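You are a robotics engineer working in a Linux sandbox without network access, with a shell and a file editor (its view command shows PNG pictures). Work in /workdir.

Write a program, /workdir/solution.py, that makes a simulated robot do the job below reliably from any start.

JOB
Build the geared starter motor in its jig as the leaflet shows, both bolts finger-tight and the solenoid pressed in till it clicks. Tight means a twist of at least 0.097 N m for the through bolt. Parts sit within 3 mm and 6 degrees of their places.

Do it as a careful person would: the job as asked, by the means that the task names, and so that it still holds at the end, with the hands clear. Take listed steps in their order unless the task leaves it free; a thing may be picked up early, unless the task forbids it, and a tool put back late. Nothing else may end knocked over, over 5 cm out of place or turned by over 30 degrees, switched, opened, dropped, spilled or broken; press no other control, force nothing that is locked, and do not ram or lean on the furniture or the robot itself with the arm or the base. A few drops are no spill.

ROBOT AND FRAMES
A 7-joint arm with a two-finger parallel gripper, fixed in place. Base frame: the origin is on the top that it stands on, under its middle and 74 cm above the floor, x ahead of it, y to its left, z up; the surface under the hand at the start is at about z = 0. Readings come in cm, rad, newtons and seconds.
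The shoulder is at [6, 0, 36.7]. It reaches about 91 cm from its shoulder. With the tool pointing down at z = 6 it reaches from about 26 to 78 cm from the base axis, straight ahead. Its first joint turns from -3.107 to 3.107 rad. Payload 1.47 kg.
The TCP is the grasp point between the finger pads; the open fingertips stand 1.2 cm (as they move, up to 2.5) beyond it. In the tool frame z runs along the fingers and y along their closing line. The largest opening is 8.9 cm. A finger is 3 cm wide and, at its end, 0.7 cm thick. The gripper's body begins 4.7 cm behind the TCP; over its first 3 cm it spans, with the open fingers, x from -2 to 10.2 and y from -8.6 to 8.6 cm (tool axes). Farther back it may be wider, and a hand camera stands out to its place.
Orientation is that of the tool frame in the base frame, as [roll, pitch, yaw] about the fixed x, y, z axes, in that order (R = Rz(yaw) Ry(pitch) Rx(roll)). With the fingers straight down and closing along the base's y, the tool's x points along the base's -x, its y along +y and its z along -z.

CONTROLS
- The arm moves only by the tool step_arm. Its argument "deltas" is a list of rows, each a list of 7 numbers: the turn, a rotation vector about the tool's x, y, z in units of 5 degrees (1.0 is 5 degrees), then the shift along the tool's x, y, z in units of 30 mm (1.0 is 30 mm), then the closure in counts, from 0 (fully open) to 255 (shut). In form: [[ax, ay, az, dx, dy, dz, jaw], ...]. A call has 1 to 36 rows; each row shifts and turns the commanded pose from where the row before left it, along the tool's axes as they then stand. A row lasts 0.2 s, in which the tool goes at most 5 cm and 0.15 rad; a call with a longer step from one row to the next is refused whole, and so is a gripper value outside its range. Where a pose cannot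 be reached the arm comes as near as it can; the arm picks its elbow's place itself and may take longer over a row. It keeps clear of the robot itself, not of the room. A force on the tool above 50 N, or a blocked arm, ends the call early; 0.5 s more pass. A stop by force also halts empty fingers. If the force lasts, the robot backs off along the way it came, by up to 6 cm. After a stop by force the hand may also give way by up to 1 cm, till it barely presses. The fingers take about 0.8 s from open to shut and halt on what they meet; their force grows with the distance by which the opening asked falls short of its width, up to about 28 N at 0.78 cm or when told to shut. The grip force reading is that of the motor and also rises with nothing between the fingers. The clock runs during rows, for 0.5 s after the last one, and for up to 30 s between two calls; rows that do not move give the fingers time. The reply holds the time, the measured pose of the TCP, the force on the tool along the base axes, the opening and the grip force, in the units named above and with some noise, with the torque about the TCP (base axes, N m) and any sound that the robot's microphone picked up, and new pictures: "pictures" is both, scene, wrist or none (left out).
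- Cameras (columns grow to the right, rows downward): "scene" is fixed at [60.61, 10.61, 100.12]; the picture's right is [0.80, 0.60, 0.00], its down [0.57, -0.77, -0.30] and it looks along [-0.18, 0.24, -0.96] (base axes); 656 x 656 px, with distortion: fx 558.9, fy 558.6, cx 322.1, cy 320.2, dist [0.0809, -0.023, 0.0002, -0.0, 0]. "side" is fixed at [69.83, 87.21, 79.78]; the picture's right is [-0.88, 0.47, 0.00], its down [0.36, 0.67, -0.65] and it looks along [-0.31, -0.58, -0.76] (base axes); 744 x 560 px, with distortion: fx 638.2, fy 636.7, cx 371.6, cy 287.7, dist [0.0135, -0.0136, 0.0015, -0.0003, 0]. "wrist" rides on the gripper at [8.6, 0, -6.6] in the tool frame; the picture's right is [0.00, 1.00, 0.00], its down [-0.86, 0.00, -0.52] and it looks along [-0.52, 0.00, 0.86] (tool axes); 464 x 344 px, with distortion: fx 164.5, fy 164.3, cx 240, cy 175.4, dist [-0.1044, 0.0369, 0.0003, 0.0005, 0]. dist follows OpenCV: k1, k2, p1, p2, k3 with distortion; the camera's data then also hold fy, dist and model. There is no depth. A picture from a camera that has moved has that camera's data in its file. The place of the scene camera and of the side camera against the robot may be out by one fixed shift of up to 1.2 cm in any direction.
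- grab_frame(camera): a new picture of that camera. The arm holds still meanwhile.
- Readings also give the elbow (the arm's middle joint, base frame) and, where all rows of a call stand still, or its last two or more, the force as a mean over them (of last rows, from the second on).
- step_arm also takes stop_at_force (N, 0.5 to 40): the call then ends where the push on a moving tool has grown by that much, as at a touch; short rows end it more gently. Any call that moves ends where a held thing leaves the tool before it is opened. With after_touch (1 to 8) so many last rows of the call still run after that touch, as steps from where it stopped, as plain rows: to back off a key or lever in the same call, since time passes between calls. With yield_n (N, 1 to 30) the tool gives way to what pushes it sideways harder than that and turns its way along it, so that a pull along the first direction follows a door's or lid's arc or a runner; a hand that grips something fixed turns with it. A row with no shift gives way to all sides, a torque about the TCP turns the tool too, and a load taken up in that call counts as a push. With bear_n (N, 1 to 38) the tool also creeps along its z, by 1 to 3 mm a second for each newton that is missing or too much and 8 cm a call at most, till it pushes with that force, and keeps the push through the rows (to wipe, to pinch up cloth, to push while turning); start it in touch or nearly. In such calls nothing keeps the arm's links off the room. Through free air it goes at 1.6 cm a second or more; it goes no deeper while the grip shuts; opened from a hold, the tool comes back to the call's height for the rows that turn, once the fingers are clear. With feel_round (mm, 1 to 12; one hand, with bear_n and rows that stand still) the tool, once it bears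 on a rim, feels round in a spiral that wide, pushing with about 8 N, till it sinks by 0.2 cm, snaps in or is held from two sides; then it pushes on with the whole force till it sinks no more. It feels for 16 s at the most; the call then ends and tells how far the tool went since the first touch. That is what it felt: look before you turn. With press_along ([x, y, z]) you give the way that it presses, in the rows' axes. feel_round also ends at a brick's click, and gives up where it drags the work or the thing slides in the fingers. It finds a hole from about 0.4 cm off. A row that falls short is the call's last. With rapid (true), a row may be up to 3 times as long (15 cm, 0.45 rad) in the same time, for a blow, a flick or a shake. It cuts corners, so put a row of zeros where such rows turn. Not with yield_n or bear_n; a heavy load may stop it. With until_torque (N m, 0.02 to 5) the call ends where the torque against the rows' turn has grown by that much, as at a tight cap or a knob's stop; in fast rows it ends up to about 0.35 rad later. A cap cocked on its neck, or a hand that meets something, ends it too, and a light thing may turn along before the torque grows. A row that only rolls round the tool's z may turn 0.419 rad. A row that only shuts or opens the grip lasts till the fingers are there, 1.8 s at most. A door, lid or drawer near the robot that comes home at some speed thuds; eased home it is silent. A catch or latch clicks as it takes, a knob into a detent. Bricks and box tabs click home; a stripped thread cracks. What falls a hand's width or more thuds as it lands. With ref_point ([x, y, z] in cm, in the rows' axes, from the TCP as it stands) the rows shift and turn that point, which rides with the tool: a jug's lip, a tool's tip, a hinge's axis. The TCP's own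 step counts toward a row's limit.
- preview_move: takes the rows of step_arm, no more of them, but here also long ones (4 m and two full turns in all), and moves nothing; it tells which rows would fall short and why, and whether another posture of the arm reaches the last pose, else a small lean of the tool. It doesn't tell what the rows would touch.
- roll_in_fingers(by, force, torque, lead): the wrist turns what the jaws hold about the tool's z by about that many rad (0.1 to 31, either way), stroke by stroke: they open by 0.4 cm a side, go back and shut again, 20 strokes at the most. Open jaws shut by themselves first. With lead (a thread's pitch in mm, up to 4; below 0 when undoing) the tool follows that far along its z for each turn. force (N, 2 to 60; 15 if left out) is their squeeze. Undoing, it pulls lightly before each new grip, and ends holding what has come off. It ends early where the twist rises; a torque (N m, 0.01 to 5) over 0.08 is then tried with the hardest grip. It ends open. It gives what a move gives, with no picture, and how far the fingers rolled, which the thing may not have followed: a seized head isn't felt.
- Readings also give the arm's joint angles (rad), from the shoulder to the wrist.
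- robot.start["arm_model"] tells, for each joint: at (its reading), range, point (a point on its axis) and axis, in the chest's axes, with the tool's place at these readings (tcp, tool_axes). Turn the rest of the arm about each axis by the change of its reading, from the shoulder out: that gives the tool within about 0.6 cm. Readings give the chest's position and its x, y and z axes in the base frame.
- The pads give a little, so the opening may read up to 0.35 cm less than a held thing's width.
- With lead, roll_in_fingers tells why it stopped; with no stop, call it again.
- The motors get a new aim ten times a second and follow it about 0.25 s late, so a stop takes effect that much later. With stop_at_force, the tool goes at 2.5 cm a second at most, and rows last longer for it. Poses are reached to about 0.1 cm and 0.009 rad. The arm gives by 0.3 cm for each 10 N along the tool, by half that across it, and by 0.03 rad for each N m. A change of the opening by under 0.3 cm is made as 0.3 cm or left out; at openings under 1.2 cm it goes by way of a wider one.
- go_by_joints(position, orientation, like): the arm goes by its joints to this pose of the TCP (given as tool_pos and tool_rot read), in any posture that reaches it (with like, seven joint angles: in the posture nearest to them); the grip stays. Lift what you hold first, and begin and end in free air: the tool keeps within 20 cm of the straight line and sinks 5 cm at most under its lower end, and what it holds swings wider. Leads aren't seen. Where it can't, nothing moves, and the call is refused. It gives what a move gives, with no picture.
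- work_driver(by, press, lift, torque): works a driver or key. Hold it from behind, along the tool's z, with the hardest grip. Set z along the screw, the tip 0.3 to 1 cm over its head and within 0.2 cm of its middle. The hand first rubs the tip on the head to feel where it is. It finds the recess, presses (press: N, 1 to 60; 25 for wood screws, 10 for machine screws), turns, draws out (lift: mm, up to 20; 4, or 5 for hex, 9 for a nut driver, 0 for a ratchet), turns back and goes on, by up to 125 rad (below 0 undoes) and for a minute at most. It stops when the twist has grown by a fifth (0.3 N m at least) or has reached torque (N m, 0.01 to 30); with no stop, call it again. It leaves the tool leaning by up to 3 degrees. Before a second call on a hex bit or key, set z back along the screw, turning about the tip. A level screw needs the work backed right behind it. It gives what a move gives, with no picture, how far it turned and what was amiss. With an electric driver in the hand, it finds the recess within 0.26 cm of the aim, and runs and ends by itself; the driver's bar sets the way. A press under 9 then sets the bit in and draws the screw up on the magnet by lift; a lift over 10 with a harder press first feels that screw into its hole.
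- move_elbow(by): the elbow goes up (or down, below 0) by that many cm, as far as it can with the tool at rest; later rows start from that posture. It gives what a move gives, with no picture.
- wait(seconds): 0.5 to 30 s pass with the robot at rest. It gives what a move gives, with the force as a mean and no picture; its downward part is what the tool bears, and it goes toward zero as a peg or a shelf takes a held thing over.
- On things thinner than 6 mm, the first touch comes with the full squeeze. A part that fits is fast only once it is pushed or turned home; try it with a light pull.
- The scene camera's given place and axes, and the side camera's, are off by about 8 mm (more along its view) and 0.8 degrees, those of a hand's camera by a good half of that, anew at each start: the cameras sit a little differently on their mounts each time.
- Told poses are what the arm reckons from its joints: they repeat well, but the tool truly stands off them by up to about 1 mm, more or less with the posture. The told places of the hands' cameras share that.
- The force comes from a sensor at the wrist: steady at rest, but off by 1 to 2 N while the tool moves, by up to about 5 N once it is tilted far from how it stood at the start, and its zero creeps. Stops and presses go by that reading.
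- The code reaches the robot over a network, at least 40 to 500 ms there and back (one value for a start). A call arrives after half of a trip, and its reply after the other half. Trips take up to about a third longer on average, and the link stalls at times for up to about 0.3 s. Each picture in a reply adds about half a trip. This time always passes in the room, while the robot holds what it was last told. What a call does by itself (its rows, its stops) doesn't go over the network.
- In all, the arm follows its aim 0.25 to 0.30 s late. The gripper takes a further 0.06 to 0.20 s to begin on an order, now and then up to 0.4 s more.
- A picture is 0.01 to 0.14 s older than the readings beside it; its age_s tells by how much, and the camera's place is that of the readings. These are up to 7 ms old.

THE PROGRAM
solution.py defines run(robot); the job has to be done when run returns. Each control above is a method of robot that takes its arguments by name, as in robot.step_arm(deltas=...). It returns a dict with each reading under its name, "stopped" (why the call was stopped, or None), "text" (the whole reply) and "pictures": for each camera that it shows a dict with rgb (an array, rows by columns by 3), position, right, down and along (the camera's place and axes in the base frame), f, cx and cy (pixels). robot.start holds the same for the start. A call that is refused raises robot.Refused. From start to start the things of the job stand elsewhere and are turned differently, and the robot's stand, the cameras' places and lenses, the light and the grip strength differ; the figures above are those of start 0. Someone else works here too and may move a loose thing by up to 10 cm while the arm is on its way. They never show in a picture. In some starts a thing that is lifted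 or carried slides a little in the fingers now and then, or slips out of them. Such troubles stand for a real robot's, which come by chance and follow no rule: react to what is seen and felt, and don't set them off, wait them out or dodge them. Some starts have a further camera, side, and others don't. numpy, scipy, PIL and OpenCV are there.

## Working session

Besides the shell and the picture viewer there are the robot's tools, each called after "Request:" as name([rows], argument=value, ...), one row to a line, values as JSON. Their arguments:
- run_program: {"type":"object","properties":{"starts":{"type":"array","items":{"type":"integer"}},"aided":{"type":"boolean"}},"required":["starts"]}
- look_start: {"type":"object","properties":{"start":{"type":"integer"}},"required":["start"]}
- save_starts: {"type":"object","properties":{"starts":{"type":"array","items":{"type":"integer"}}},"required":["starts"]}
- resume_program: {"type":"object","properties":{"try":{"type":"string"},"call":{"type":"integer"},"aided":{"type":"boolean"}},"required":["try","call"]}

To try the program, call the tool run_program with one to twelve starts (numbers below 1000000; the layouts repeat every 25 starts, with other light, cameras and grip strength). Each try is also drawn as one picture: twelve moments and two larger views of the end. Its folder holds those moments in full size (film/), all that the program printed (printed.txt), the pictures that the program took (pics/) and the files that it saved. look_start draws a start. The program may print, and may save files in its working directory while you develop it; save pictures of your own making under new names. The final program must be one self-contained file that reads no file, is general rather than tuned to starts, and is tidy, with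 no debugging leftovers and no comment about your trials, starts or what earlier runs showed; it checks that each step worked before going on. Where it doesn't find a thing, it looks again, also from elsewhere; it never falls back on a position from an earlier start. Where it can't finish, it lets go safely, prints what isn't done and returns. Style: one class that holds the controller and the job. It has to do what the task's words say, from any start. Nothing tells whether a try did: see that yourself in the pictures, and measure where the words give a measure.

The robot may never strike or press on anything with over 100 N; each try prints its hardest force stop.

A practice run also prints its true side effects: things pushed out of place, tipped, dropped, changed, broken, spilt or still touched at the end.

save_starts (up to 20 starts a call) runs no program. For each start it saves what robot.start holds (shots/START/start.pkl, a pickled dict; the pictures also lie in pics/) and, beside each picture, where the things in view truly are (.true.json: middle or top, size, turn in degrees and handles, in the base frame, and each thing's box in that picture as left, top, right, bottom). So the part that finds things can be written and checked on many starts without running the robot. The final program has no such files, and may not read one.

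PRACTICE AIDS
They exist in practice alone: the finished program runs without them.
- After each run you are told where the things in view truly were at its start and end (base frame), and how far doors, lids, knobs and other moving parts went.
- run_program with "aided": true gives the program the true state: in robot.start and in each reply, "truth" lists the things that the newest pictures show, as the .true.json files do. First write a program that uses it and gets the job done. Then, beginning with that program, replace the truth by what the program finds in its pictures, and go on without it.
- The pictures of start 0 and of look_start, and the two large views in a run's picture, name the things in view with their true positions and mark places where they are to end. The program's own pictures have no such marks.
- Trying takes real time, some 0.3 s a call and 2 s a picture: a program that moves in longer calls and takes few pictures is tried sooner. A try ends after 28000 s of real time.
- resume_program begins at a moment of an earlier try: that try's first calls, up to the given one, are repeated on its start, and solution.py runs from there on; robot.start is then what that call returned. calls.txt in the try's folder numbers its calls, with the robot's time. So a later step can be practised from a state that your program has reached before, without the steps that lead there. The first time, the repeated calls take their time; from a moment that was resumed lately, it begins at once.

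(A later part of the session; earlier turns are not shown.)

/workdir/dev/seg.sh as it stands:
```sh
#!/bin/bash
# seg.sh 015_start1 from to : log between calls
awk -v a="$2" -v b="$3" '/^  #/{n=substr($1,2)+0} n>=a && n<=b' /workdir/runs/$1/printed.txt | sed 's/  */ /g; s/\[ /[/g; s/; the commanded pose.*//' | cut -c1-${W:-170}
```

```bash
cd /workdir && sed -n 345,710p src/1_vision.py; cat dev/t_ins.py; cat dev/t1.py
```

```text
def project(view, points):
    local = (points - view.pose[:3, 3]) @ view.pose[:3, :3]
    depth = np.maximum(local[..., 2], 0.1)
    x, y = np.clip(local[..., 0] / depth, -1.9, 1.9), np.clip(local[..., 1] / depth, -1.9, 1.9)
    k1, k2, p1, p2, k3 = view.dist
    limit = 1.5 * np.sum((view.centre / view.focal) ** 2)
    r2 = np.minimum(x * x + y * y, limit)
    gain = 1 + r2 * (k1 + r2 * (k2 + r2 * k3))
    bent = np.stack([x * gain + 2 * p1 * x * y + p2 * (r2 + 2 * x * x),
                     y * gain + 2 * p2 * x * y + p1 * (r2 + 2 * y * y)], -1)
    return bent * view.focal + view.centre


def in_picture(view, pixels, margin=3):
    size = np.array(view.image.shape[1::-1])
    return ((pixels > margin) & (pixels < size - 1 - margin)).all(-1)


def sample(image, pixels, method=cv2.INTER_LINEAR):
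    return cv2.remap(image, pixels.astype(np.float32), None, method,
                     borderMode=cv2.BORDER_REPLICATE)


def colour_scores(view, shape, poses, radius, others):
    """Slides a drawing of the model, in each of the poses, over a level square.

    Returns the scores by pose, row and column, and the step between the rows and the columns.
    What the hand or other things hide counts as unknown."""
    eye, nothing = view.pose[:3, 3], (np.zeros((len(poses), 1, 1), np.float32), 1.0)
    middle = apply(poses[0], (shape.points.min(0) + shape.points.max(0)) / 2)
    size = np.ptp(shape.points, axis=0).max()
    cell = max(1.2 * np.linalg.norm(middle - eye) / view.focal[0], size / 50)
    halo = int(np.ceil(max(0.5, size / 20) / cell))
    rays = np.vstack([apply(pose, shape.points[::3]) for pose in poses]) - eye
    if rays[:, 2].max() > -1:
        return nothing
    shadow = eye + rays * ((middle[2] - eye[2]) / rays[:, 2:])
    half = int(np.abs(shadow - middle).max() / cell) + halo + 2
    steps = int(radius / cell)
    if half > 150:
        return nothing
    line = np.arange(-half - steps, half + steps + 1) * cell
    plane = middle + np.stack([*np.meshgrid(line, line), np.zeros((len(line),) * 2)], -1)
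    pixels, rays = project(view, plane), unit(plane - eye)
    cover = cast([*others, *view.hand], eye, rays.reshape(-1, 3), 0.1)[0].reshape(plane.shape[:2])
    seen = in_picture(view, pixels, 0) & (cover > np.linalg.norm(plane - eye, axis=-1))
    if not seen.any():
        return nothing
    ground = [np.where(seen, sample(m, pixels), np.float32(0.35)) for m in view.maps]
    inner = rays[steps:len(line) - steps, steps:len(line) - steps]
    scores = []
    for pose in poses:
        drawing = cast([Thing(shape, pose)], eye, inner.reshape(-1, 3))[1].reshape(inner.shape[:2])
        areas = np.bincount(drawing.ravel(), minlength=WOOD + 1)[:WOOD]
        weights = areas ** 0.7 * np.where(np.arange(WOOD) == GREY, 0.4, 1)
        weights /= max(weights.sum(), 1e-9)
        body = (drawing != WOOD).astype(np.float32)
        rim = cv2.dilate(body, np.ones((2 * halo + 1,) * 2)) - body
        score = np.zeros((2 * steps + 1,) * 2, np.float32)
        for colour in np.flatnonzero(areas):
            kernel = (drawing == colour) / areas[colour] - 0.6 * rim / max(rim.sum(), 1)
            score += weights[colour] * cv2.matchTemplate(ground[colour], kernel.astype(np.float32),
                                                         cv2.TM_CCORR)
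        scores.append(score)
    return np.array(scores), cell


def colour_search(view, shape, poses, radius, others=(), count=1):
    """The best fits by colour, out of the poses and their level shifts."""
    scores, cell = colour_scores(view, shape, poses, radius, others)
    best, which = scores.max(0), scores.argmax(0)
    steps, size = len(best) // 2, np.ptp(shape.points, axis=0).max()
    fits = []
    for _ in range(count):
        row, column = np.unravel_index(best.argmax(), best.shape)
        move = shift((column - steps) * cell, (row - steps) * cell)
        fits.append(Fit(move @ poses[which[row, column]], float(best[row, column])))
        cv2.circle(best, (int(column), int(row)), int(min(size, 4) / cell), -1, -1)
    return fits


def colour_locate(views, shape, poses, radius, others):
    """Shifts poses with a common middle in space to where they fit all views best by colour.
    Returns the fits, the best first."""
    middle, line = middle_of(Thing(shape, poses[0])), np.linspace(-radius, radius, 21)
    moves = np.stack(np.meshgrid(line, line, line), -1).reshape(-1, 3)
    lowest = np.array([apply(pose, shape.points)[:, 2].min() for pose in poses])
    total = np.minimum(lowest[:, None] + moves[:, 2] + 0.4, 0).astype(np.float32) / 10
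    for view in views:
        scores, cell = colour_scores(view, shape, poses, 1.6 * radius, others)
        sight = middle - view.pose[:3, 3]
        level = (sight + moves) * sight[2] / (sight + moves)[:, 2:] - sight
        steps = scores.shape[1] // 2
        column, row = np.clip(np.round(level[:, :2] / cell).astype(int), -steps, steps).T + steps
        total += scores[:, row, column] / len(views)
    fits = [Fit(shift(*moves[row.argmax()]) @ pose, float(row.max())) for pose, row in zip(poses, total)]
    return sorted(fits, key=lambda fit: -fit.score)


def angle_step(shape):
    """The turn that makes about as much of a difference to any model."""
    return min(2.5 / height_of(shape), 0.4)


def stances(shape, middle, tilts, spins=(0.0,)):
    """Poses of a model round its middle, tilted by the given angles towards all sides."""
    poses = []
    for tilt in tilts:
        count = max(round(2 * np.pi * np.sin(tilt) / angle_step(shape)), 1)
        poses += [shift(*middle) @ turn(z=2 * np.pi * i / count) @ turn(y=tilt) @ turn(z=spin)
                  @ shift(z=-height_of(shape) / 2) for i in range(count) for spin in spins]
    return poses


def traces(view, shape, centres, known, supports, earlier=None):
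    """Points round the centres where the view has the colours of a part, the likeliest first.
    It leaves out what is known, given as sets of points, and what is as in an earlier picture."""
    mask = np.ones(view.image.shape[:2], np.float32)
    if earlier is not None:
        now, then = (cv2.GaussianBlur(image, (0, 0), 1) + 30 for image in (view.image, earlier))
        mask *= np.abs(np.log(now / then)).max(-1) > 0.1
    for points in known:
        cv2.fillConvexPoly(mask, cv2.convexHull(np.int32(project(view, points) + 0.5)), 0)
    view, eye = view._replace(maps=[mask * colour for colour in view.maps]), view.pose[:3, 3]
    fits = [fit for centre in centres for fit in
            colour_search(view, shape, stances(shape, centre + UP, (0, 1.5, np.pi)), 11.5, count=2)]
    points = []
    for fit in sorted(fits, key=lambda fit: -fit.score):
        sight = middle_of(Thing(shape, fit.pose)) - eye
        depth = min(cast(supports, eye, unit(sight[None]))[0][0] - 1, np.linalg.norm(sight))
        point = eye + depth * unit(sight)
        if fit.score > 0.15 and all(np.linalg.norm(point - other) > 4 for other in points):
            points.append(point)
    return points


def share_in_view(view, thing, others):
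    """How much of a thing lies in the picture with nothing else before it."""
    points, eye = apply(thing.pose, thing.model.points[::3]), view.pose[:3, 3]
    cover = cast([*others, *view.hand], eye, unit(points - eye), 0.3)[0]
    return np.mean(in_picture(view, project(view, points)) & (cover > np.linalg.norm(points - eye, axis=1)))


def visible_edges(view, thing, others):
    """The model's edge points that the view shows, their normals in the picture, and
    whether the picture should get darker (1), lighter (-1) or just change (0) along them."""
    shape, pose = thing
    eye = view.pose[:3, 3]
    local_eye = apply(inverse(pose), eye)
    points, tangents = [shape.points], [shape.tangents]
    for p in shape.prisms:
        x, y, r = p.circles[0]
        away = np.hypot(local_eye[0] - x, local_eye[1] - y)
        if len(p.circles) == 1 and away > r + 1:
            angles = (np.arctan2(local_eye[1] - y, local_eye[0] - x)
                      + np.array([-1, 1]) * np.arccos(r / away))
            for height in np.arange(p.low + 0.4, p.high - 0.25, 0.4):
                points.append(r * heading(angles) + (x, y, height))
                tangents.append([UP, UP])
    points, tangents = apply(pose, np.vstack(points)), np.vstack(tangents) @ pose[:3, :3].T
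    distance, rays = np.linalg.norm(points - eye, axis=1), unit(points - eye)
    keep = in_picture(view, project(view, points))
    keep &= cast([thing], eye, rays, -0.04)[0] > distance - 0.4
    keep &= cast([*others, *view.hand], eye, rays, 0.15)[0] > distance
    keep &= points[:, 2] > 0.17
    points, tangents, rays = points[keep], tangents[keep], rays[keep]
    sideways = unit(np.cross(rays, tangents)) * 0.1
    before, after = (cast([thing, *others], eye, unit(points + s * sideways - eye))[1]
                     for s in (-1, 1))
    pixels = project(view, points)
    normals = unit(project(view, points + 0.01 * tangents) - pixels)[:, ::-1] * (1, -1)
    normals *= np.sign(((project(view, points + sideways) - pixels) * normals).sum(1))[:, None]
    contrast = np.log(BRIGHTNESS[before] / BRIGHTNESS[after])
    polarity = np.where(np.abs(contrast) > 0.5, np.sign(contrast), 0)
    for p in shape.prisms:
        for x, y, r, chamfer in p.holes:
            if chamfer > 0.05:
                outward = points - apply(pose, (x, y, p.high - chamfer))
                on_hole = np.linalg.norm(outward, axis=1) < r + 0.001
                polarity[on_hole] = -np.sign((outward * sideways).sum(1))[on_hole]
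    keep = (before != after) | (polarity != 0)
    return points[keep], normals[keep], polarity[keep]


def edge_strength(difference, polarity):
    size = np.sqrt((difference ** 2).mean(-1))
    return size * (difference.sum(-1) * polarity >= 0)


def edge_scan(view, thing, others, moves):
    """The pose, out of the given moves of the thing, whose outline lies best on edges."""
    points, normals, polarity = visible_edges(view, thing, others)
    if len(points) < 6:
        return thing.pose
    pixels = project(view, np.array([apply(move, points) for move in moves]))
    strength = edge_strength(sample(view.image, pixels - normals)
                             - sample(view.image, pixels + normals), polarity)
    return moves[(strength / (strength + 25)).sum(1).argmax()] @ thing.pose


def match_edges(view, thing, others, span):
    """Looks for each visible model edge within span pixels along its normal."""
    points, normals, polarity = visible_edges(view, thing, others)
    if not len(points):
        return Match(points, normals, normals, polarity, 0)
    offsets = np.arange(-span - 0.75, span + 0.76, 0.25)
    pixels = project(view, points)
    profile = sample(view.image, pixels[:, None] + offsets[:, None] * normals[:, None],
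                     cv2.INTER_CUBIC)
    strength = edge_strength(profile[:, :-6] - profile[:, 6:], polarity[:, None])
    left, middle, right = strength[:, :-2], strength[:, 1:-1], strength[:, 2:]
    offsets = offsets[4:-4]
    peaks = middle * ((middle >= left) & (middle >= right))
    at = np.arange(len(points)), (peaks * np.exp(-(offsets / span) ** 2)).argmax(1)
    bend = np.minimum(left[at] - 2 * middle[at] + right[at], -1e-6)
    offset = offsets[at[1]] + 0.125 * np.clip((left[at] - right[at]) / bend, -1, 1)
    ok = peaks[at] > 8
    found = pixels + offset[:, None] * normals
    return Match(points[ok], found[ok], normals[ok], polarity[ok], len(points))


def misfit(view, match, move, bloom):
    """Pixels from the moved model edges to the found ones; bright areas bloom a little."""
    error = project(view, apply(move, match.points)) - match.found
    return (error * match.normals).sum(1) + bloom * match.polarity


def robust_solve(residuals, x, sigmas, scale):
    """Gauss-Newton steps with Cauchy weights and a prior round zero; sigma 0 fixes a value."""
    x, free = x.copy(), np.flatnonzero(sigmas)
    prior = 1 / sigmas[free] ** 2
    base = residuals(x)
    jacobian = np.stack([(residuals(x + 1e-4 * np.eye(len(x))[i]) - base) / 1e-4 for i in free], 1)
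    step = np.zeros(len(free))
    for _ in range(5):
        weights = 1 / (scale ** 2 + (base + jacobian @ step) ** 2) / 4
        step = -np.linalg.solve((jacobian.T * weights) @ jacobian + np.diag(prior),
                                (jacobian.T * weights) @ base + prior * x[free])
    x[free] += step
    return x


def fit_pose(views, thing, others, sigmas, spans=(3, 2, 1.5, 1.5), frame=None):
    """Fits a pose to the edges in the views. Sigmas tell how far it may be off, along and
    about the axes of the frame. The score is the share of its visible edges that are there."""
    if frame is None:
        frame = shift(*middle_of(thing))

    def move(x):
        return frame @ shift(*x[:3]) @ turn(*x[3:6]) @ inverse(frame)

    x, score = np.zeros(7), 0.0
    for span in spans:
        moved, back = Thing(thing.model, move(x) @ thing.pose), inverse(move(x))
        matches = [match_edges(view, moved, others, span) for view in views]
        if sum(len(match.points) for match in matches) < 8:
            return Fit(thing.pose, 0.0)

        def residuals(y):
            return np.concatenate([misfit(view, match, move(y) @ back, y[6])
                                   for view, match in zip(views, matches)])

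        x = robust_solve(residuals, x, np.r_[sigmas, 0.1], span / 4)
        score = np.sum(np.abs(residuals(x)) < 0.9) / sum(match.expected for match in matches)
    return Fit(move(x) @ thing.pose, float(score))


def scan_level(view, thing, others, radius):
    """Edge scan over level shifts."""
    pixel = np.linalg.norm(thing.pose[:3, 3] - view.pose[:3, 3]) / view.focal[0]
    line = np.linspace(-radius, radius, 2 * min(int(radius / pixel) + 1, 12) + 1)
    return edge_scan(view, thing, others, [shift(x, y) for x in line for y in line])


def scan_yaw(view, thing, others, period):
    """The turn of a thing about its own axis that puts most of its edges on edges."""
    def strength(pose):
        points, normals, polarity = visible_edges(view, Thing(thing.model, pose), others)
        if not len(points):
            return 0.0
        pixels = project(view, points)[None]
        value = edge_strength(sample(view.image, pixels - normals)
                              - sample(view.image, pixels + normals), polarity)
        return np.mean(value / (value + 25))

    return max((thing.pose @ turn(z=a) for a in np.arange(0, period, 0.09)), key=strength)


def find_any_way_up(views, shape, period, point, guesses, others):
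    """The pose of a part near a point, however it lies, from views from several sides;
    None if it is not there. The guesses are tried by their edges alone."""
    def refined(fit):
        for step in angle_step(shape) * np.array([0.5, 0.3, 0.15]):
            middle, angles = middle_of(Thing(shape, fit.pose)), (0, -step, step)
            poses = [turn_about(middle, fit.pose[:3, :3] @ vector) @ fit.pose
                     for vector in itertools.product(angles, angles, angles if period else [0])]
            fit = colour_locate(views, shape, poses, 0.8, others)[0]
        return fit

    def likeliest(tilts, count):
        poses = stances(shape, centre, tilts, np.arange(0, max(period, 0.1), 0.53))
        fits = []
        for fit in colour_locate(views, shape, poses, 2.0, others):
            if all(fit.pose[:3, 2] @ other.pose[:3, 2] < 0.85 for other in fits):
                fits.append(fit)
        return fits[:count]

    def possible(pose):
        gaps = [np.linalg.norm(middle_of(Thing(shape, pose)) - middle_of(other))
                for other in others if other.model is shape]
        return apply(pose, shape.points)[:, 2].min() > -0.4 and min(gaps, default=np.inf) > 1.4

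    rough = max((colour_locate(views, shape, stances(shape, point + up * UP, (0, 1.0, 1.6, np.pi)),
                               3.0, others)[0] for up in (-3, 0, 3, 6) if point[2] + up > -1),
                key=lambda fit: fit.score)
    centre = middle_of(Thing(shape, rough.pose))
    tilts = np.linspace(0, np.pi, 2 * round(np.pi / 2 / angle_step(shape)) + 1)
    leads = [(refined(lead), True) for lead in likeliest(tilts, 5)]
    if shape is PLANET:
        # It is too small to show its tilt well, so flat and on edge are tried as they are.
        leads += [(lead, False) for tilt in (0, np.pi / 2) for lead in likeliest([tilt], 8)]
    for pose, view in itertools.product(guesses, views):
        pose = scan_level(view, Thing(shape, pose), others, 2.2)
        pose = scan_yaw(view, Thing(shape, pose), others, period) if period else pose
        leads.append((Fit(pose, 0.36), True))
    best = Fit(None, 0.0)
    for lead, may_tilt in leads:
        sigmas = [0.4, 0.4, 0.4, 0.2 * may_tilt, 0.2 * may_tilt, 0.2]
        fit = fit_pose(views, Thing(shape, lead.pose), others, sigmas, (4, 3, 3, 2, 1.5, 1.5))
        score = fit.score ** 2 * lead.score * (1.0 if may_tilt else 1.5)
        if fit.score > 0.45 and fit.score * lead.score > 0.2 and possible(fit.pose) and score > best.score:
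            best = Fit(fit.pose, score)
    return best.pose


def calibrate(views, jig, others):
    """The error of the hand camera's mount and the jig's pose, from views of the jig.

    Each view comes with the jig's pose as it appears in that view alone."""
    def mount(x):
        return shift(*x[:3]) @ turn(*x[3:6])

    def place(x):
        return shift(*x[6:8]) @ jig @ turn(z=x[8])

    def corrected(view, x):
        return view._replace(pose=view.pose @ mount(x))

    x = np.zeros(10)
    sigmas = np.array([0.6, 0.6, 0.6, 0.012, 0.012, 0.012, 3, 3, 0.1, 0.2])
    matches = [(match_edges(view, Thing(JIG, seen), others, 2), seen) for view, seen in views]
    for span in (8, 3, 2, 1.5, 1.5):
        def residuals(y):
            return np.concatenate([misfit(corrected(view, y), match, place(y) @ inverse(seen), y[9])
                                   for (view, _), (match, seen) in zip(views, matches)])

        x = robust_solve(residuals, x, sigmas, span / 4)
        error = np.median(np.abs(residuals(x)))
        matches = [(match_edges(corrected(view, x), Thing(JIG, place(x)), others, min(span, 3)),
                    place(x)) for view, _ in views]
    return mount(x), place(x), error
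# replays the inspect calls of runs offline: t_ins.py [run:call ...]
from t1 import *
import re
cv2.setNumThreads(1)
from multiprocessing import Pool
np.set_printoptions(precision=2,suppress=True)
def cases(pat):
    for dd in sorted(glob.glob(f'/workdir/runs/{pat}*')):
        part=None
        for l in open(dd+'/printed.txt'):
            if m:=re.match('== search (.*) after',l): part=m[1]
            if (m:=re.match(r'!! INSPECT (\d+) (\w+)',l)) and m[2]!='False': yield dd.split('/')[-1],int(m[1]),part
def job(c,verbose=False):
    run,n,part=c;d=load(run);b=builder(d,max(k for k in d["pics"] if k<=n),True);P=PARTS[part];ns=sorted(k for k in d['pics'] if k<=n)[-3:];views=[getview(d,k) for k in ns if d['pics'][k]['wrist']]
    T=[t for k in ns for t in d['pics'][k]['truth'] if part.startswith(t['name'])];t=min(T,key=lambda t:np.linalg.norm(b.tool[:2,3]-t['centre'][:2]))
    point=np.array(t['centre'])+np.random.default_rng(n).normal(0,.5,3);b.look_at=lambda *a,**k:views.pop(0) if views else None;t0=time.time()
    if not b.inspect(P,point): return c,'none'
    pose=b.jig@b.built[part] if part in b.built else b.loose[-1].pose
    e=np.linalg.norm(middle_of(Thing(P.model,pose))-t['centre']);a=np.degrees(lie_of(P,pose));tt=np.degrees(lie_of(P,turn(x=np.radians(t['tilt']))))
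    return c,None if e<.3 and abs(a-tt)<4 else f'err {e:.2f} tilt {a:.0f}/{tt:.0f}'
if __name__=='__main__':
    C=[c for p in ('021','022','023') for c in cases(p) if len(sys.argv)<2 or any(a in c[2] or a==f'{c[0]}:{c[1]}' for a in sys.argv[1:])]
    if len(C)==1:
        f=fit_pose;import show
        def g(*a,**k):
            r=f(*a,**k);print(middle_of(a[1]),round(np.degrees(tilt_of(a[1].pose))),'->',middle_of(Thing(a[1].model,r.pose)),round(np.degrees(tilt_of(r.pose))),round(r.score,2),round(sys._getframe(1).f_locals.get('lead',Fit(0,0)).score,2));return r
        find_any_way_up.__globals__['fit_pose']=g;print(job(C[0]))
    else: print(len(C),*[r for r in Pool(2).map(job,C,1) if r[1]],sep='\n')
from show import *
import time
def builder(d,n,pic=False):
    b=StarterBuilder.__new__(StarterBuilder);s=dict((not pic and d['states'].get(n)) or d['pics'][n]['state'])
    b.held=PARTS.get(s.pop('held'));b.loose=[Sighting(MOD[x[0]],*x[1:]) for x in s.pop('loose')]
    b.fixed=[Thing(m,p) for m,p in zip((STAND,RACKS,LEAFLET),s.pop('fixed'))];h=s.pop('hold',None);b.hold=h and Grip(*h);b.hints=[Thing(MOD[x[0]],x[1]) for x in s.pop('hints',[])];b.tried_grasps=[];b.__dict__.update(s);return b
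def nm(m): return next(k for k,v in MOD.items() if v is m)
if __name__=='__main__':
  np.set_printoptions(precision=2,suppress=True)
  for run,n in (('017_start4',69),('017_start2',80),('017_start2',78)):
    d=load(run);v=getview(d,n);b=builder(d,n);t=time.time();k=len(b.loose)
    if not v.hand: seen=b.spot_jig(v,[b.jig],5);v=v._replace(pose=b.jig@inverse(seen)@v.pose);b.survey(v)
    else: b.review(v,b.tool)
    print(run,[(nm(s.model),s.pose[:3,3],round(s.score,2)) for s in b.loose[k:]],time.time()-t)
    for s in b.loose[k:]:
        t=time.time()
        try: print(polar(b.plan_grasp(PARTS['planet gear 3' if '4' in run else 'planet gear 2'],s)),time.time()-t)
        except Trouble as e: print(e,time.time()-t)
  d=load('017_start9')
  for n,p in ((39,1),(141,3)):
    b=builder(d,n);P=PARTS[f'planet gear {p}'];t=time.time();s,g=b.choose(P);ih=inverse(g)@s.pose;print(polar(g),polar(b.jig@b.plan_place(P,ih)@inverse(ih)),time.time()-t)
```

```bash
cd /workdir && W=200 dev/seg.sh 024_start31 298 311 | cut -c1-170; echo; W=200 dev/seg.sh 024_start34 302 335 | cut -c1-170 | grep -v "fit jig"; echo;  W=200 dev/seg.sh 024_start29 219 236 | cut -c1-170| grep -v "fit jig"
```

```text
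 #298 t662.0 step delt=1 pict=wrist p [30.43, 33.83, 22.14] F [-0.8, 0.6, -0.1] Tz 0.0 w 8.88 0.0 e 66
!! INSPECT 298 at [4.5 -0. 11.8] tilt 6 err [0.1 0.1 -0. ] 6
== pick through bolt 1 after call 298
 grasp 298 u lean 1 w 1.2 in True -6
 #299 t681.6 step delt=12 p [30.31, 33.36, 22.3] F [-0.3, 1.2, 0.7] Tz 0.0 w 2.84 0.0 e 66
 #300 t684.6 step delt=12 p [30.1, 33.01, 22.67] F [-0.2, 0.9, 0.5] Tz -0.01 w 2.84 0.1 e 66
 #301 t685.4 step delt=1 pict=wrist p [30.1, 33.01, 22.68] F [0.2, 0.7, 0.6] Tz 0.0 w 2.84 0.1 e 66
 fit through bolt 0.76 [30.12 34.23 5.6 6.27 -0.17 155.2 ] d [-0.04 -0.02 -0. ] truth [30.0, 33.5, 11.9] foot 5.5 yaw 105.0 tilt 6
 grasp 301 u lean 1 w 1.2 in True -6
 #302 t687.8 step delt=1 p [30.1, 32.94, 22.66] F [-0.4, 0.8, 0.5] Tz 0.0 w 2.84 0.1 e 66
 #303 t689.6 step delt=6 stop=5 p [30.05, 33.01, 19.88] F [-0.2, 0.8, 0.4] Tz -0.01 w 2.84 0.1 e 66
 #304 t690.4 step delt=1 pict=wrist p [30.06, 33.01, 19.91] F [0.2, 0.6, 0.7] Tz 0.0 w 2.84 0.0 e 66
 fit through bolt 0.76 [30.12 34.2 5.58 6.27 -0.15 155.33] d [0. -0.03 -0.02] truth [30.0, 33.6, 11.9] foot 5.5 yaw 106.0 tilt 6
 #305 t692.2 step delt=2 p [30.05, 33.04, 19.92] F [-0.7, 1.7, 1.0] Tz 0.0 w 1.2 28.0 e 66
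 #306 t693.0 step delt=1 pict=wrist p [30.05, 33.04, 19.92] F [-0.5, 2.0, 0.7] Tz 0.0 w 1.2 27.7 e 66
 fit through bolt 0.55 [30.06 34.18 5.58 6.24 -0.23 155.15] d [-0.1 -0.03 -0. ] truth [30.0, 33.0, 11.9] foot 5.6 yaw 95.0 tilt 0
 #307 t694.4 step delt=6 stop=15 p [30.03, 33.0, 20.03] F [-1.1, -0.7, 3.1] Tz 0.0 w 1.2 28.0 e 66 stopped in row 3
!! TROUBLE in pick 307 : the through bolt 1 did not come up
Trying again, as the through bolt 1 did not come up.
== recover after call 307
 #308 t695.6 step delt=3 p [30.04, 32.93, 20.13] F [5.6, 7.9, -16.7] Tz -0.01 w 1.2 28.4 e 66
== put_back through bolt 1 after call 308
 #309 t696.7 step delt=2 p [30.11, 33.11, 26.99] F [0.0, 1.1, 0.5] Tz -0.01 w 0.0 20.8 e 66 stopped in row 2: the held thing left the tool
!! TROUBLE in put_back 309 : the arm was stopped on its way
 #310 t697.9 step delt=2 p [30.11, 33.13, 26.99] F [-0.4, 1.2, 0.2] Tz -0.01 w 1.08 0.1 e 66
 #311 t698.9 step delt=2 p [30.13, 33.12, 27.96] F [-0.1, 1.0, 0.1] Tz -0.01 w 1.08 0.1 e 66
== search through bolt 1 after call 311

 #302 t818.6 step delt=1 pict=wrist p [24.89, 38.88, 22.26] F [0.5, 0.8, -0.5] Tz 0.01 w 8.88 0.1 e 66
!! INSPECT 302 at [4.1 0.7 11.8] tilt 3 err [0.1 -0. 0.5] 7
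== pick through bolt 1 after call 302
 grasp 302 u lean 3 w 1.2 in True 0
 #303 t838.8 step delt=18 p [24.87, 37.84, 22.75] F [0.4, 1.1, -0.5] Tz 0.01 w 2.88 0.1 e 66
 #304 t839.5 step delt=1 pict=wrist p [24.87, 37.85, 22.75] F [0.1, 1.2, -0.4] Tz 0.01 w 2.88 0.2 e 66
 fit through bolt 0.42 [24.09 38.28 5.59 2.54 2.04 133.24] d [0.02 0.04 -0. ] truth [24.3, 38.2, 11.4] foot 5.1 yaw 128.0 tilt 7
 grasp 304 u lean 3 w 1.2 in True 0
 #305 t841.7 step delt=1 p [24.73, 37.62, 22.73] F [0.3, 1.0, -0.6] Tz 0.01 w 2.88 0.1 e 66
 #306 t843.5 step delt=6 stop=5 p [24.59, 37.64, 19.85] F [0.1, 0.8, -0.4] Tz 0.02 w 2.88 0.0 e 66
 #307 t844.3 step delt=1 pict=wrist p [24.6, 37.63, 19.86] F [0.1, 1.0, -0.5] Tz 0.02 w 2.88 0.1 e 66
 fit through bolt 0.47 [24.12 38.43 5.57 2.46 2.13 135.29] d [0.03 0.15 -0.01] truth [24.3, 38.2, 11.4] foot 5.1 yaw 128.0 tilt 7
 #308 t845.8 step delt=2 p [24.6, 37.64, 19.86] F [0.1, 1.0, -0.4] Tz 0.01 w 1.2 28.4 e 66
 #309 t846.6 step delt=1 pict=wrist p [24.6, 37.64, 19.86] F [0.2, 1.1, -0.4] Tz 0.02 w 1.2 27.5 e 66
 fit through bolt 0.53 [23.99 38.47 5.57 2.35 2.14 133.34] d [-0.09 0.03 -0. ] truth [24.2, 38.3, 11.4] foot 5.0 yaw 133.0 tilt 5
 #310 t847.9 step delt=26 stop=15 p [24.65, 37.63, 21.07] F [0.4, 1.1, -0.5] Tz 0.01 w 0.0 23.3 e 66 stopped in row 5: the held thing left the tool
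!! TROUBLE in pick 310 : the through bolt 1 did not come up
Trying again, as the through bolt 1 did not come up.
== recover after call 310
 #311 t849.3 step delt=2 p [24.66, 37.63, 21.07] F [0.4, 1.3, -0.5] Tz 0.01 w 1.09 0.1 e 66
 #312 t850.3 step delt=2 p [24.65, 37.59, 22.1] F [0.3, 1.3, -0.5] Tz 0.02 w 1.09 0.1 e 66
== search through bolt 1 after call 312
 #313 t855.2 step delt=18 p [24.29, 37.99, 21.84] F [0.5, 1.1, 0.0] Tz 0.0 w 8.88 0.1 e 66
 #314 t856.1 step delt=1 pict=wrist p [24.3, 38.02, 21.84] F [0.5, 0.8, -0.4] Tz 0.02 w 8.88 0.0 e 66
 #315 t861.3 step delt=19 p [24.26, 38.05, 21.79] F [0.5, 1.1, -0.2] Tz 0.02 w 8.88 0.0 e 66
 #316 t862.1 step delt=1 pict=wrist p [24.27, 38.05, 21.8] F [0.4, 1.0, -0.4] Tz 0.01 w 8.88 0.0 e 66
 #317 t867.4 step delt=19 p [24.26, 38.08, 21.75] F [0.3, 0.8, -0.3] Tz 0.01 w 8.88 0.0 e 66
 #318 t868.1 step delt=1 pict=wrist p [24.27, 38.07, 21.75] F [0.3, 0.8, -0.2] Tz 0.01 w 8.88 0.0 e 66
!! INSPECT 318 at [4.2 0.8 11.3] tilt 5 err [0. 0.1 -0. ] 5
 #319 t887.5 step delt=18 p [25.05, 34.14, 22.67] F [0.3, 1.1, -0.5] Tz 0.01 w 8.88 0.0 e 66
 #320 t888.4 step delt=1 pict=wrist p [25.05, 34.15, 22.66] F [0.2, 1.1, -0.2] Tz 0.01 w 8.88 0.1 e 66
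 fit end cover 0.88 [24.95 34.05 14.48 0.27 0.11 -85.44] d [-0.1 -0.01 -0.08] truth [24.9, 34.0, 16.1] foot 14.5 yaw -85.0 tilt 0
 SEEN end cover [-0.01 0.1 14.42 0.11 -0.27 -175.48] 0.88
== pick through bolt 1 after call 320
 grasp 320 u lean -1 w 1.2 in True -6
 #321 t892.9 step delt=12 p [24.64, 38.12, 22.08] F [0.7, 1.0, -0.4] Tz 0.01 w 2.8 0.0 e 66
 #322 t893.7 step delt=1 pict=wrist p [24.64, 38.11, 22.09] F [0.4, 1.0, -0.6] Tz 0.01 w 2.8 0.1 e 66
 fit through bolt 0.85 [23.74 38.61 5.08 3.31 4.16 -169.54] d [-0.03 -0.08 0. ] truth [24.2, 38.2, 11.4] foot 5.0 yaw 130.0 tilt 5
 grasp 322 u lean -1 w 1.2 in True -6
 #323 t895.5 step delt=1 p [24.65, 38.11, 22.08] F [0.6, 1.1, -0.3] Tz 0.02 w 2.8 0.1 e 66
 #324 t897.4 step delt=6 stop=5 p [24.56, 37.98, 19.39] F [0.4, 0.7, -0.2] Tz 0.01 w 2.8 0.0 e 66
 #325 t898.2 step delt=1 pict=wrist p [24.57, 37.99, 19.42] F [0.5, 0.9, -0.1] Tz 0.01 w 2.8 0.0 e 66
 fit through bolt 0.82 [23.73 38.59 5.06 3.23 4.22 -168.47] d [-0.01 -0.03 -0.02] truth [24.2, 38.2, 11.4] foot 5.0 yaw 130.0 tilt 5
 #326 t899.7 step delt=2 p [24.56, 37.99, 19.42] F [0.6, 0.6, -0.2] Tz 0.02 w 1.2 28.2 e 66
 #327 t900.5 step delt=1 pict=wrist p [24.56, 37.99, 19.42] F [0.4, 0.6, -0.2] Tz 0.01 w 1.2 27.7 e 66
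 fit through bolt 0.76 [23.78 38.58 5.06 3.24 3.83 -169.53] d [0.03 -0.02 -0. ] truth [24.2, 38.2, 11.4] foot 5.0 yaw 130.0 tilt 5
 #328 t902.4 step delt=6 stop=15 p [24.73, 37.81, 21.26] F [0.3, 1.5, -1.1] Tz 0.01 w 1.2 27.5 e 66
== place through bolt 1 after call 328
 #329 t904.0 step delt=5 stop=12 p [24.83, 38.31, 21.39] F [0.5, 0.4, -0.7] Tz 0.0 w 1.2 27.5 e 66
 #330 t905.6 step delt=5 stop=8 p [24.86, 38.37, 20.4] F [0.8, 0.5, -0.7] Tz 0.0 w 1.2 27.7 e 66
 GAP 0.35 off [0.02 0.12]
 #331 t906.8 step delt=2 p [24.86, 38.36, 20.4] F [0.9, 0.8, -0.3] Tz 0.0 w 2.0 0.0 e 66
 #332 t908.2 step delt=4 p [24.84, 38.33, 23.29] F [0.7, 0.4, -0.7] Tz 0.0 w 2.0 0.0 e 66
 #333 t909.0 step delt=1 pict=wrist p [24.83, 38.33, 23.26] F [0.4, 0.7, -0.8] Tz 0.0 w 2.0 0.0 e 66
 fit through bolt 0.85 [25.01 38.02 5.71 -0.44 1.18 -122.25] d [-0.04 -0.01 0.11] truth [25.0, 37.9, 12.3] foot 5.9 yaw 131.0 tilt 4
 SEEN through bolt 1 [3.99 0.04 5.71 1.18 0.44 147.74] 0.85
 #334 t911.0 step delt=5 p [24.99, 38.02, 23.18] F [0.3, 0.9, -0.4] Tz 0.02 w 8.88 0.0 e 66
 #335 t911.8 step delt=1 pict=wrist p [25.0, 38.02, 23.19] F [0.4, 0.8, -0.5] Tz 0.02 w 8.88 0.1 e 66
!! SHANK 335 0.0
!! TROUBLE in place 335 : the through bolt 1 does not sit in its place
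Trying again, as the through bolt 1 does not sit in its place.
== recover after call 335

 #219 t431.9 step delt=1 pict=wrist p [39.71, -11.67, 22.28] F [0.2, -0.2, -0.1] Tz 0.01 w 8.83 0.1 e 66
!! INSPECT 219 at [4.6 0.7 11.3] tilt 4 err [0. 0. -0.1] 4
== pick through bolt 1 after call 219
 grasp 219 u lean 4 w 1.2 in True 6
 #220 t449.9 step delt=11 p [39.76, -11.79, 22.19] F [0.2, 0.3, -0.3] Tz 0.01 w 2.88 0.0 e 66
 #221 t452.7 step delt=11 p [39.84, -11.88, 22.1] F [-0.2, 0.0, -0.2] Tz -0.01 w 2.88 0.1 e 66
 #222 t453.5 step delt=1 pict=wrist p [39.85, -11.88, 22.11] F [-0.1, -0.1, -0.1] Tz 0.0 w 2.88 0.0 e 66
 fit through bolt 0.85 [38.97 -12.15 5.04 0.13 4.1 81.76] d [-0.01 -0.01 0. ] truth [39.4, -12.2, 11.4] foot 5.0 yaw 141.0 tilt 4
 grasp 222 u lean 4 w 1.2 in True 6
 #223 t455.1 step delt=1 p [39.85, -11.88, 22.11] F [0.3, 0.0, -0.3] Tz 0.0 w 2.88 0.2 e 66
 #224 t457.0 step delt=6 stop=5 p [39.78, -12.05, 19.45] F [0.0, 0.1, -0.1] Tz 0.0 w 2.88 0.0 e 66
 #225 t457.8 step delt=1 pict=wrist p [39.78, -12.05, 19.48] F [0.0, 0.0, -0.1] Tz 0.01 w 2.88 0.0 e 66
 fit through bolt 0.85 [38.97 -12.14 5.04 0.17 4.1 81.15] d [0. 0.01 0. ] truth [39.4, -12.2, 11.4] foot 5.0 yaw 141.0 tilt 4
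 #226 t459.7 step delt=2 p [39.78, -12.05, 19.48] F [-0.2, -0.2, 0.0] Tz 0.0 w 1.22 27.8 e 66
 #227 t460.5 step delt=1 pict=wrist p [39.78, -12.05, 19.48] F [-0.2, -0.2, -0.1] Tz 0.0 w 1.22 28.2 e 66
 fit through bolt 0.00 [38.95 -12.17 5.04 0.19 4.09 81.83] d [0. 0. 0.] truth [39.4, -12.2, 11.4] foot 5.0 yaw 142.0 tilt 4
 #228 t466.4 step delt=26 stop=15 p [40.61, -11.95, 31.41] F [0.4, -0.2, -0.6] Tz 0.0 w 1.22 28.1 e 66
== place through bolt 1 after call 228
 #229 t468.0 step delt=4 p [40.08, -11.89, 33.17] F [0.2, 0.0, -0.1] Tz 0.0 w 1.22 27.9 e 65
 #230 t468.8 step delt=1 pict=wrist p [40.08, -11.89, 33.16] F [0.2, 0.0, -0.2] Tz -0.01 w 1.22 28.0 e 65
 in hand [-1.26 -0. -14.41 -0. 6.03 120. ]
 fit end cover 0.93 [42.92 -14.66 14.53 -0.05 -0.35 -39.01] d [-0.26 0.21 -0.02] truth [42.9, -14.7, 16.1] foot 14.5 yaw 141.0 tilt 0
 SEEN end cover [0.33 0.03 14.48 -0.21 0.28 -174.05] 0.93
 #231 t470.0 step delt=2 p [39.53, -11.97, 31.7] F [0.2, 0.2, -0.4] Tz -0.01 w 1.22 28.1 e 65
 #232 t477.9 step delt=36 stop=8 p [40.2, -11.91, 24.37] F [0.2, 0.0, -0.2] Tz -0.01 w 1.22 28.0 e 66
 #233 t482.1 step delt=18 stop=8 p [40.19, -11.94, 20.4] F [-0.1, -0.2, -0.2] Tz 0.0 w 1.22 28.0 e 66
 GAP 0.29 off [0.06 -0.04]
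 #234 t483.3 step delt=2 p [40.19, -11.94, 20.4] F [-0.2, -0.2, 0.2] Tz 0.01 w 2.08 0.1 e 66
 #235 t484.7 step delt=4 p [40.22, -11.99, 23.22] F [0.0, 0.3, -0.2] Tz -0.01 w 2.08 0.1 e 66
 #236 t485.6 step delt=1 pict=wrist p [40.23, -12.0, 23.21] F [0.0, 0.3, -0.2] Tz 0.0 w 2.08 0.0 e 66
 fit through bolt 0.92 [40.3 -12.05 5.65 0.07 0.42 95.08] d [-0.05 0. -0.02] truth [40.3, -12.0, 11.9] foot 5.6 yaw 155.0 tilt 0
 SEEN through bolt 1 [4.04 0.03 5.58 0.25 -0.34 -40. ] 0.92
```

```bash
cd /workdir/dev && export OMP_NUM_THREADS=1 OPENBLAS_NUM_THREADS=1 && Z=1.15 C=3 O=0 python show.py 024_start37 322 324 326 293 2>&1 | tail -3; cd ..;  W=200 dev/seg.sh 024_start37 320 340 | cut -c1-170| grep -v "fit jig"; grep -n "side effect\|scrap" runs/024_start37/*.txt | cut -c1-250 | head
```

```text
 #320 t821.4 step delt=1 pict=wrist p [47.41, 10.56, 10.99] F [0.6, -1.2, -0.3] Tz 0.02 w 8.89 0.0 e 62
!! INSPECT 320 False [41. -22. 1.] (array([26.5, -4.2, 6.3]), 0)
 #321 t843.8 step delt=16 p [17.41, 19.8, 13.97] F [0.5, -1.1, 0.1] Tz 0.02 w 8.89 0.1 e 65
 #322 t844.8 step delt=1 pict=wrist p [17.41, 19.79, 13.97] F [0.6, -1.0, 0.2] Tz 0.02 w 8.89 0.1 e 65
 #323 t849.6 step delt=19 p [17.34, 19.72, 13.95] F [0.3, -1.3, 0.2] Tz 0.02 w 8.89 0.0 e 65
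 #324 t850.6 step delt=1 pict=wrist p [17.34, 19.73, 13.95] F [0.5, -1.2, -0.1] Tz 0.02 w 8.89 0.2 e 65
 #325 t855.4 step delt=19 p [17.37, 19.76, 13.91] F [0.7, -1.1, 0.1] Tz 0.02 w 8.89 0.1 e 65
 #326 t856.3 step delt=1 pict=wrist p [17.37, 19.75, 13.9] F [0.6, -1.1, 0.1] Tz 0.02 w 8.89 0.2 e 65
!! INSPECT 326 at [52. 2.9 2.6] tilt 90 err [-7. 25.6 -3.6] 0
== pick through bolt 1 after call 326
!! GRASP 326 lean -34 w 0.6 in True 56
 #327 t874.1 step delt=15 p [25.9, 21.06, 11.83] F [-0.1, -1.2, 0.3] Tz -0.06 w 2.2 0.1 e 64
 #328 t875.1 step delt=1 pict=wrist p [25.89, 21.06, 11.84] F [-0.2, -1.2, 0.2] Tz -0.06 w 2.2 0.1 e 64
 fit through bolt 0.41 [16.01 21.28 2.72 -0.22 90.36 24.88] d [0.04 -0.01 -0. ] truth [29.2, -4.5, 6.3] foot 0.0 yaw 90.0 tilt 0
!! GRASP 328 lean -34 w 0.6 in True 56
 #329 t878.4 step delt=1 p [25.98, 21.31, 11.83] F [0.0, -1.3, 0.1] Tz -0.07 w 2.24 0.0 e 64
 #330 t882.1 step delt=15 stop=5 p [26.03, 21.26, 4.33] F [-0.1, -1.2, 0.3] Tz -0.06 w 2.2 0.0 e 60
 #331 t883.1 step delt=1 pict=wrist p [26.03, 21.25, 4.36] F [-0.2, -1.0, 0.0] Tz -0.05 w 2.2 0.0 e 60
 fit through bolt 0.50 [16.04 20.98 2.73 -2.32 90.34 26.21] d [0.02 -0.3 0.02] truth [29.2, -4.5, 6.3] foot 0.0 yaw 90.0 tilt 0
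 #332 t885.0 step delt=2 p [26.03, 21.23, 4.35] F [0.1, -2.2, 0.4] Tz -0.12 w 0.27 26.0 e 60
 #333 t885.9 step delt=1 pict=wrist p [26.03, 21.23, 4.35] F [0.0, -2.5, 0.2] Tz -0.14 w 0.27 25.4 e 60
 fit through bolt 0.28 [16.05 21.22 2.71 -0.46 90.13 25.02] d [0.01 0.03 -0.02] truth [29.2, -4.5, 6.3] foot 0.0 yaw 90.0 tilt 0
 #334 t888.3 step delt=7 p [26.04, 21.31, 10.36] F [-0.2, -1.2, -4.1] Tz -0.06 w 0.3 25.2 e 63
== place through bolt 1 after call 334
 #335 t892.0 step delt=11 p [36.42, -2.81, 19.38] F [0.2, -1.1, -3.6] Tz 0.09 w 0.3 25.8 e 66
 #336 t895.9 step delt=11 p [23.35, -26.65, 28.49] F [1.8, 1.6, -2.5] Tz 0.13 w 0.27 26.0 e 64
 #337 t896.8 step delt=1 pict=wrist p [23.36, -26.66, 28.5] F [1.2, 1.3, -2.6] Tz 0.16 w 0.27 25.4 e 64
!! SLID through bolt 1 call 337 [-10.93 -0.84 7.08] tilt 18 1
 in hand [-7.39 -0. -6.92 -0. 56.44 24.8 ]
 fit end cover 0.78 [25.03 -31.12 14.76 -0.39 0.01 -90.56] d [0.01 -0.15 0.22] truth [25.0, -31.2, 16.1] foot 14.5 yaw -91.0 tilt 0
 SEEN end cover [-0.15 -0.01 14.72 0.01 0.39 179.46] 0.78
 #338 t898.1 step delt=2 p [23.32, -26.88, 27.85] F [-0.4, 6.4, 14.0] Tz 0.22 w 0.3 25.2 e 64
 #339 t899.5 step delt=36 stop=8 p [23.41, -26.91, 27.84] F [1.0, 1.9, -2.6] Tz 0.13 w 0.27 25.3 e 64 stopped in row 3
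 #340 t900.8 step delt=2 stop=20 p [23.46, -26.64, 28.12] F [0.9, 2.4, -2.6] Tz 0.15 w 0.27 25.4 e 64
```

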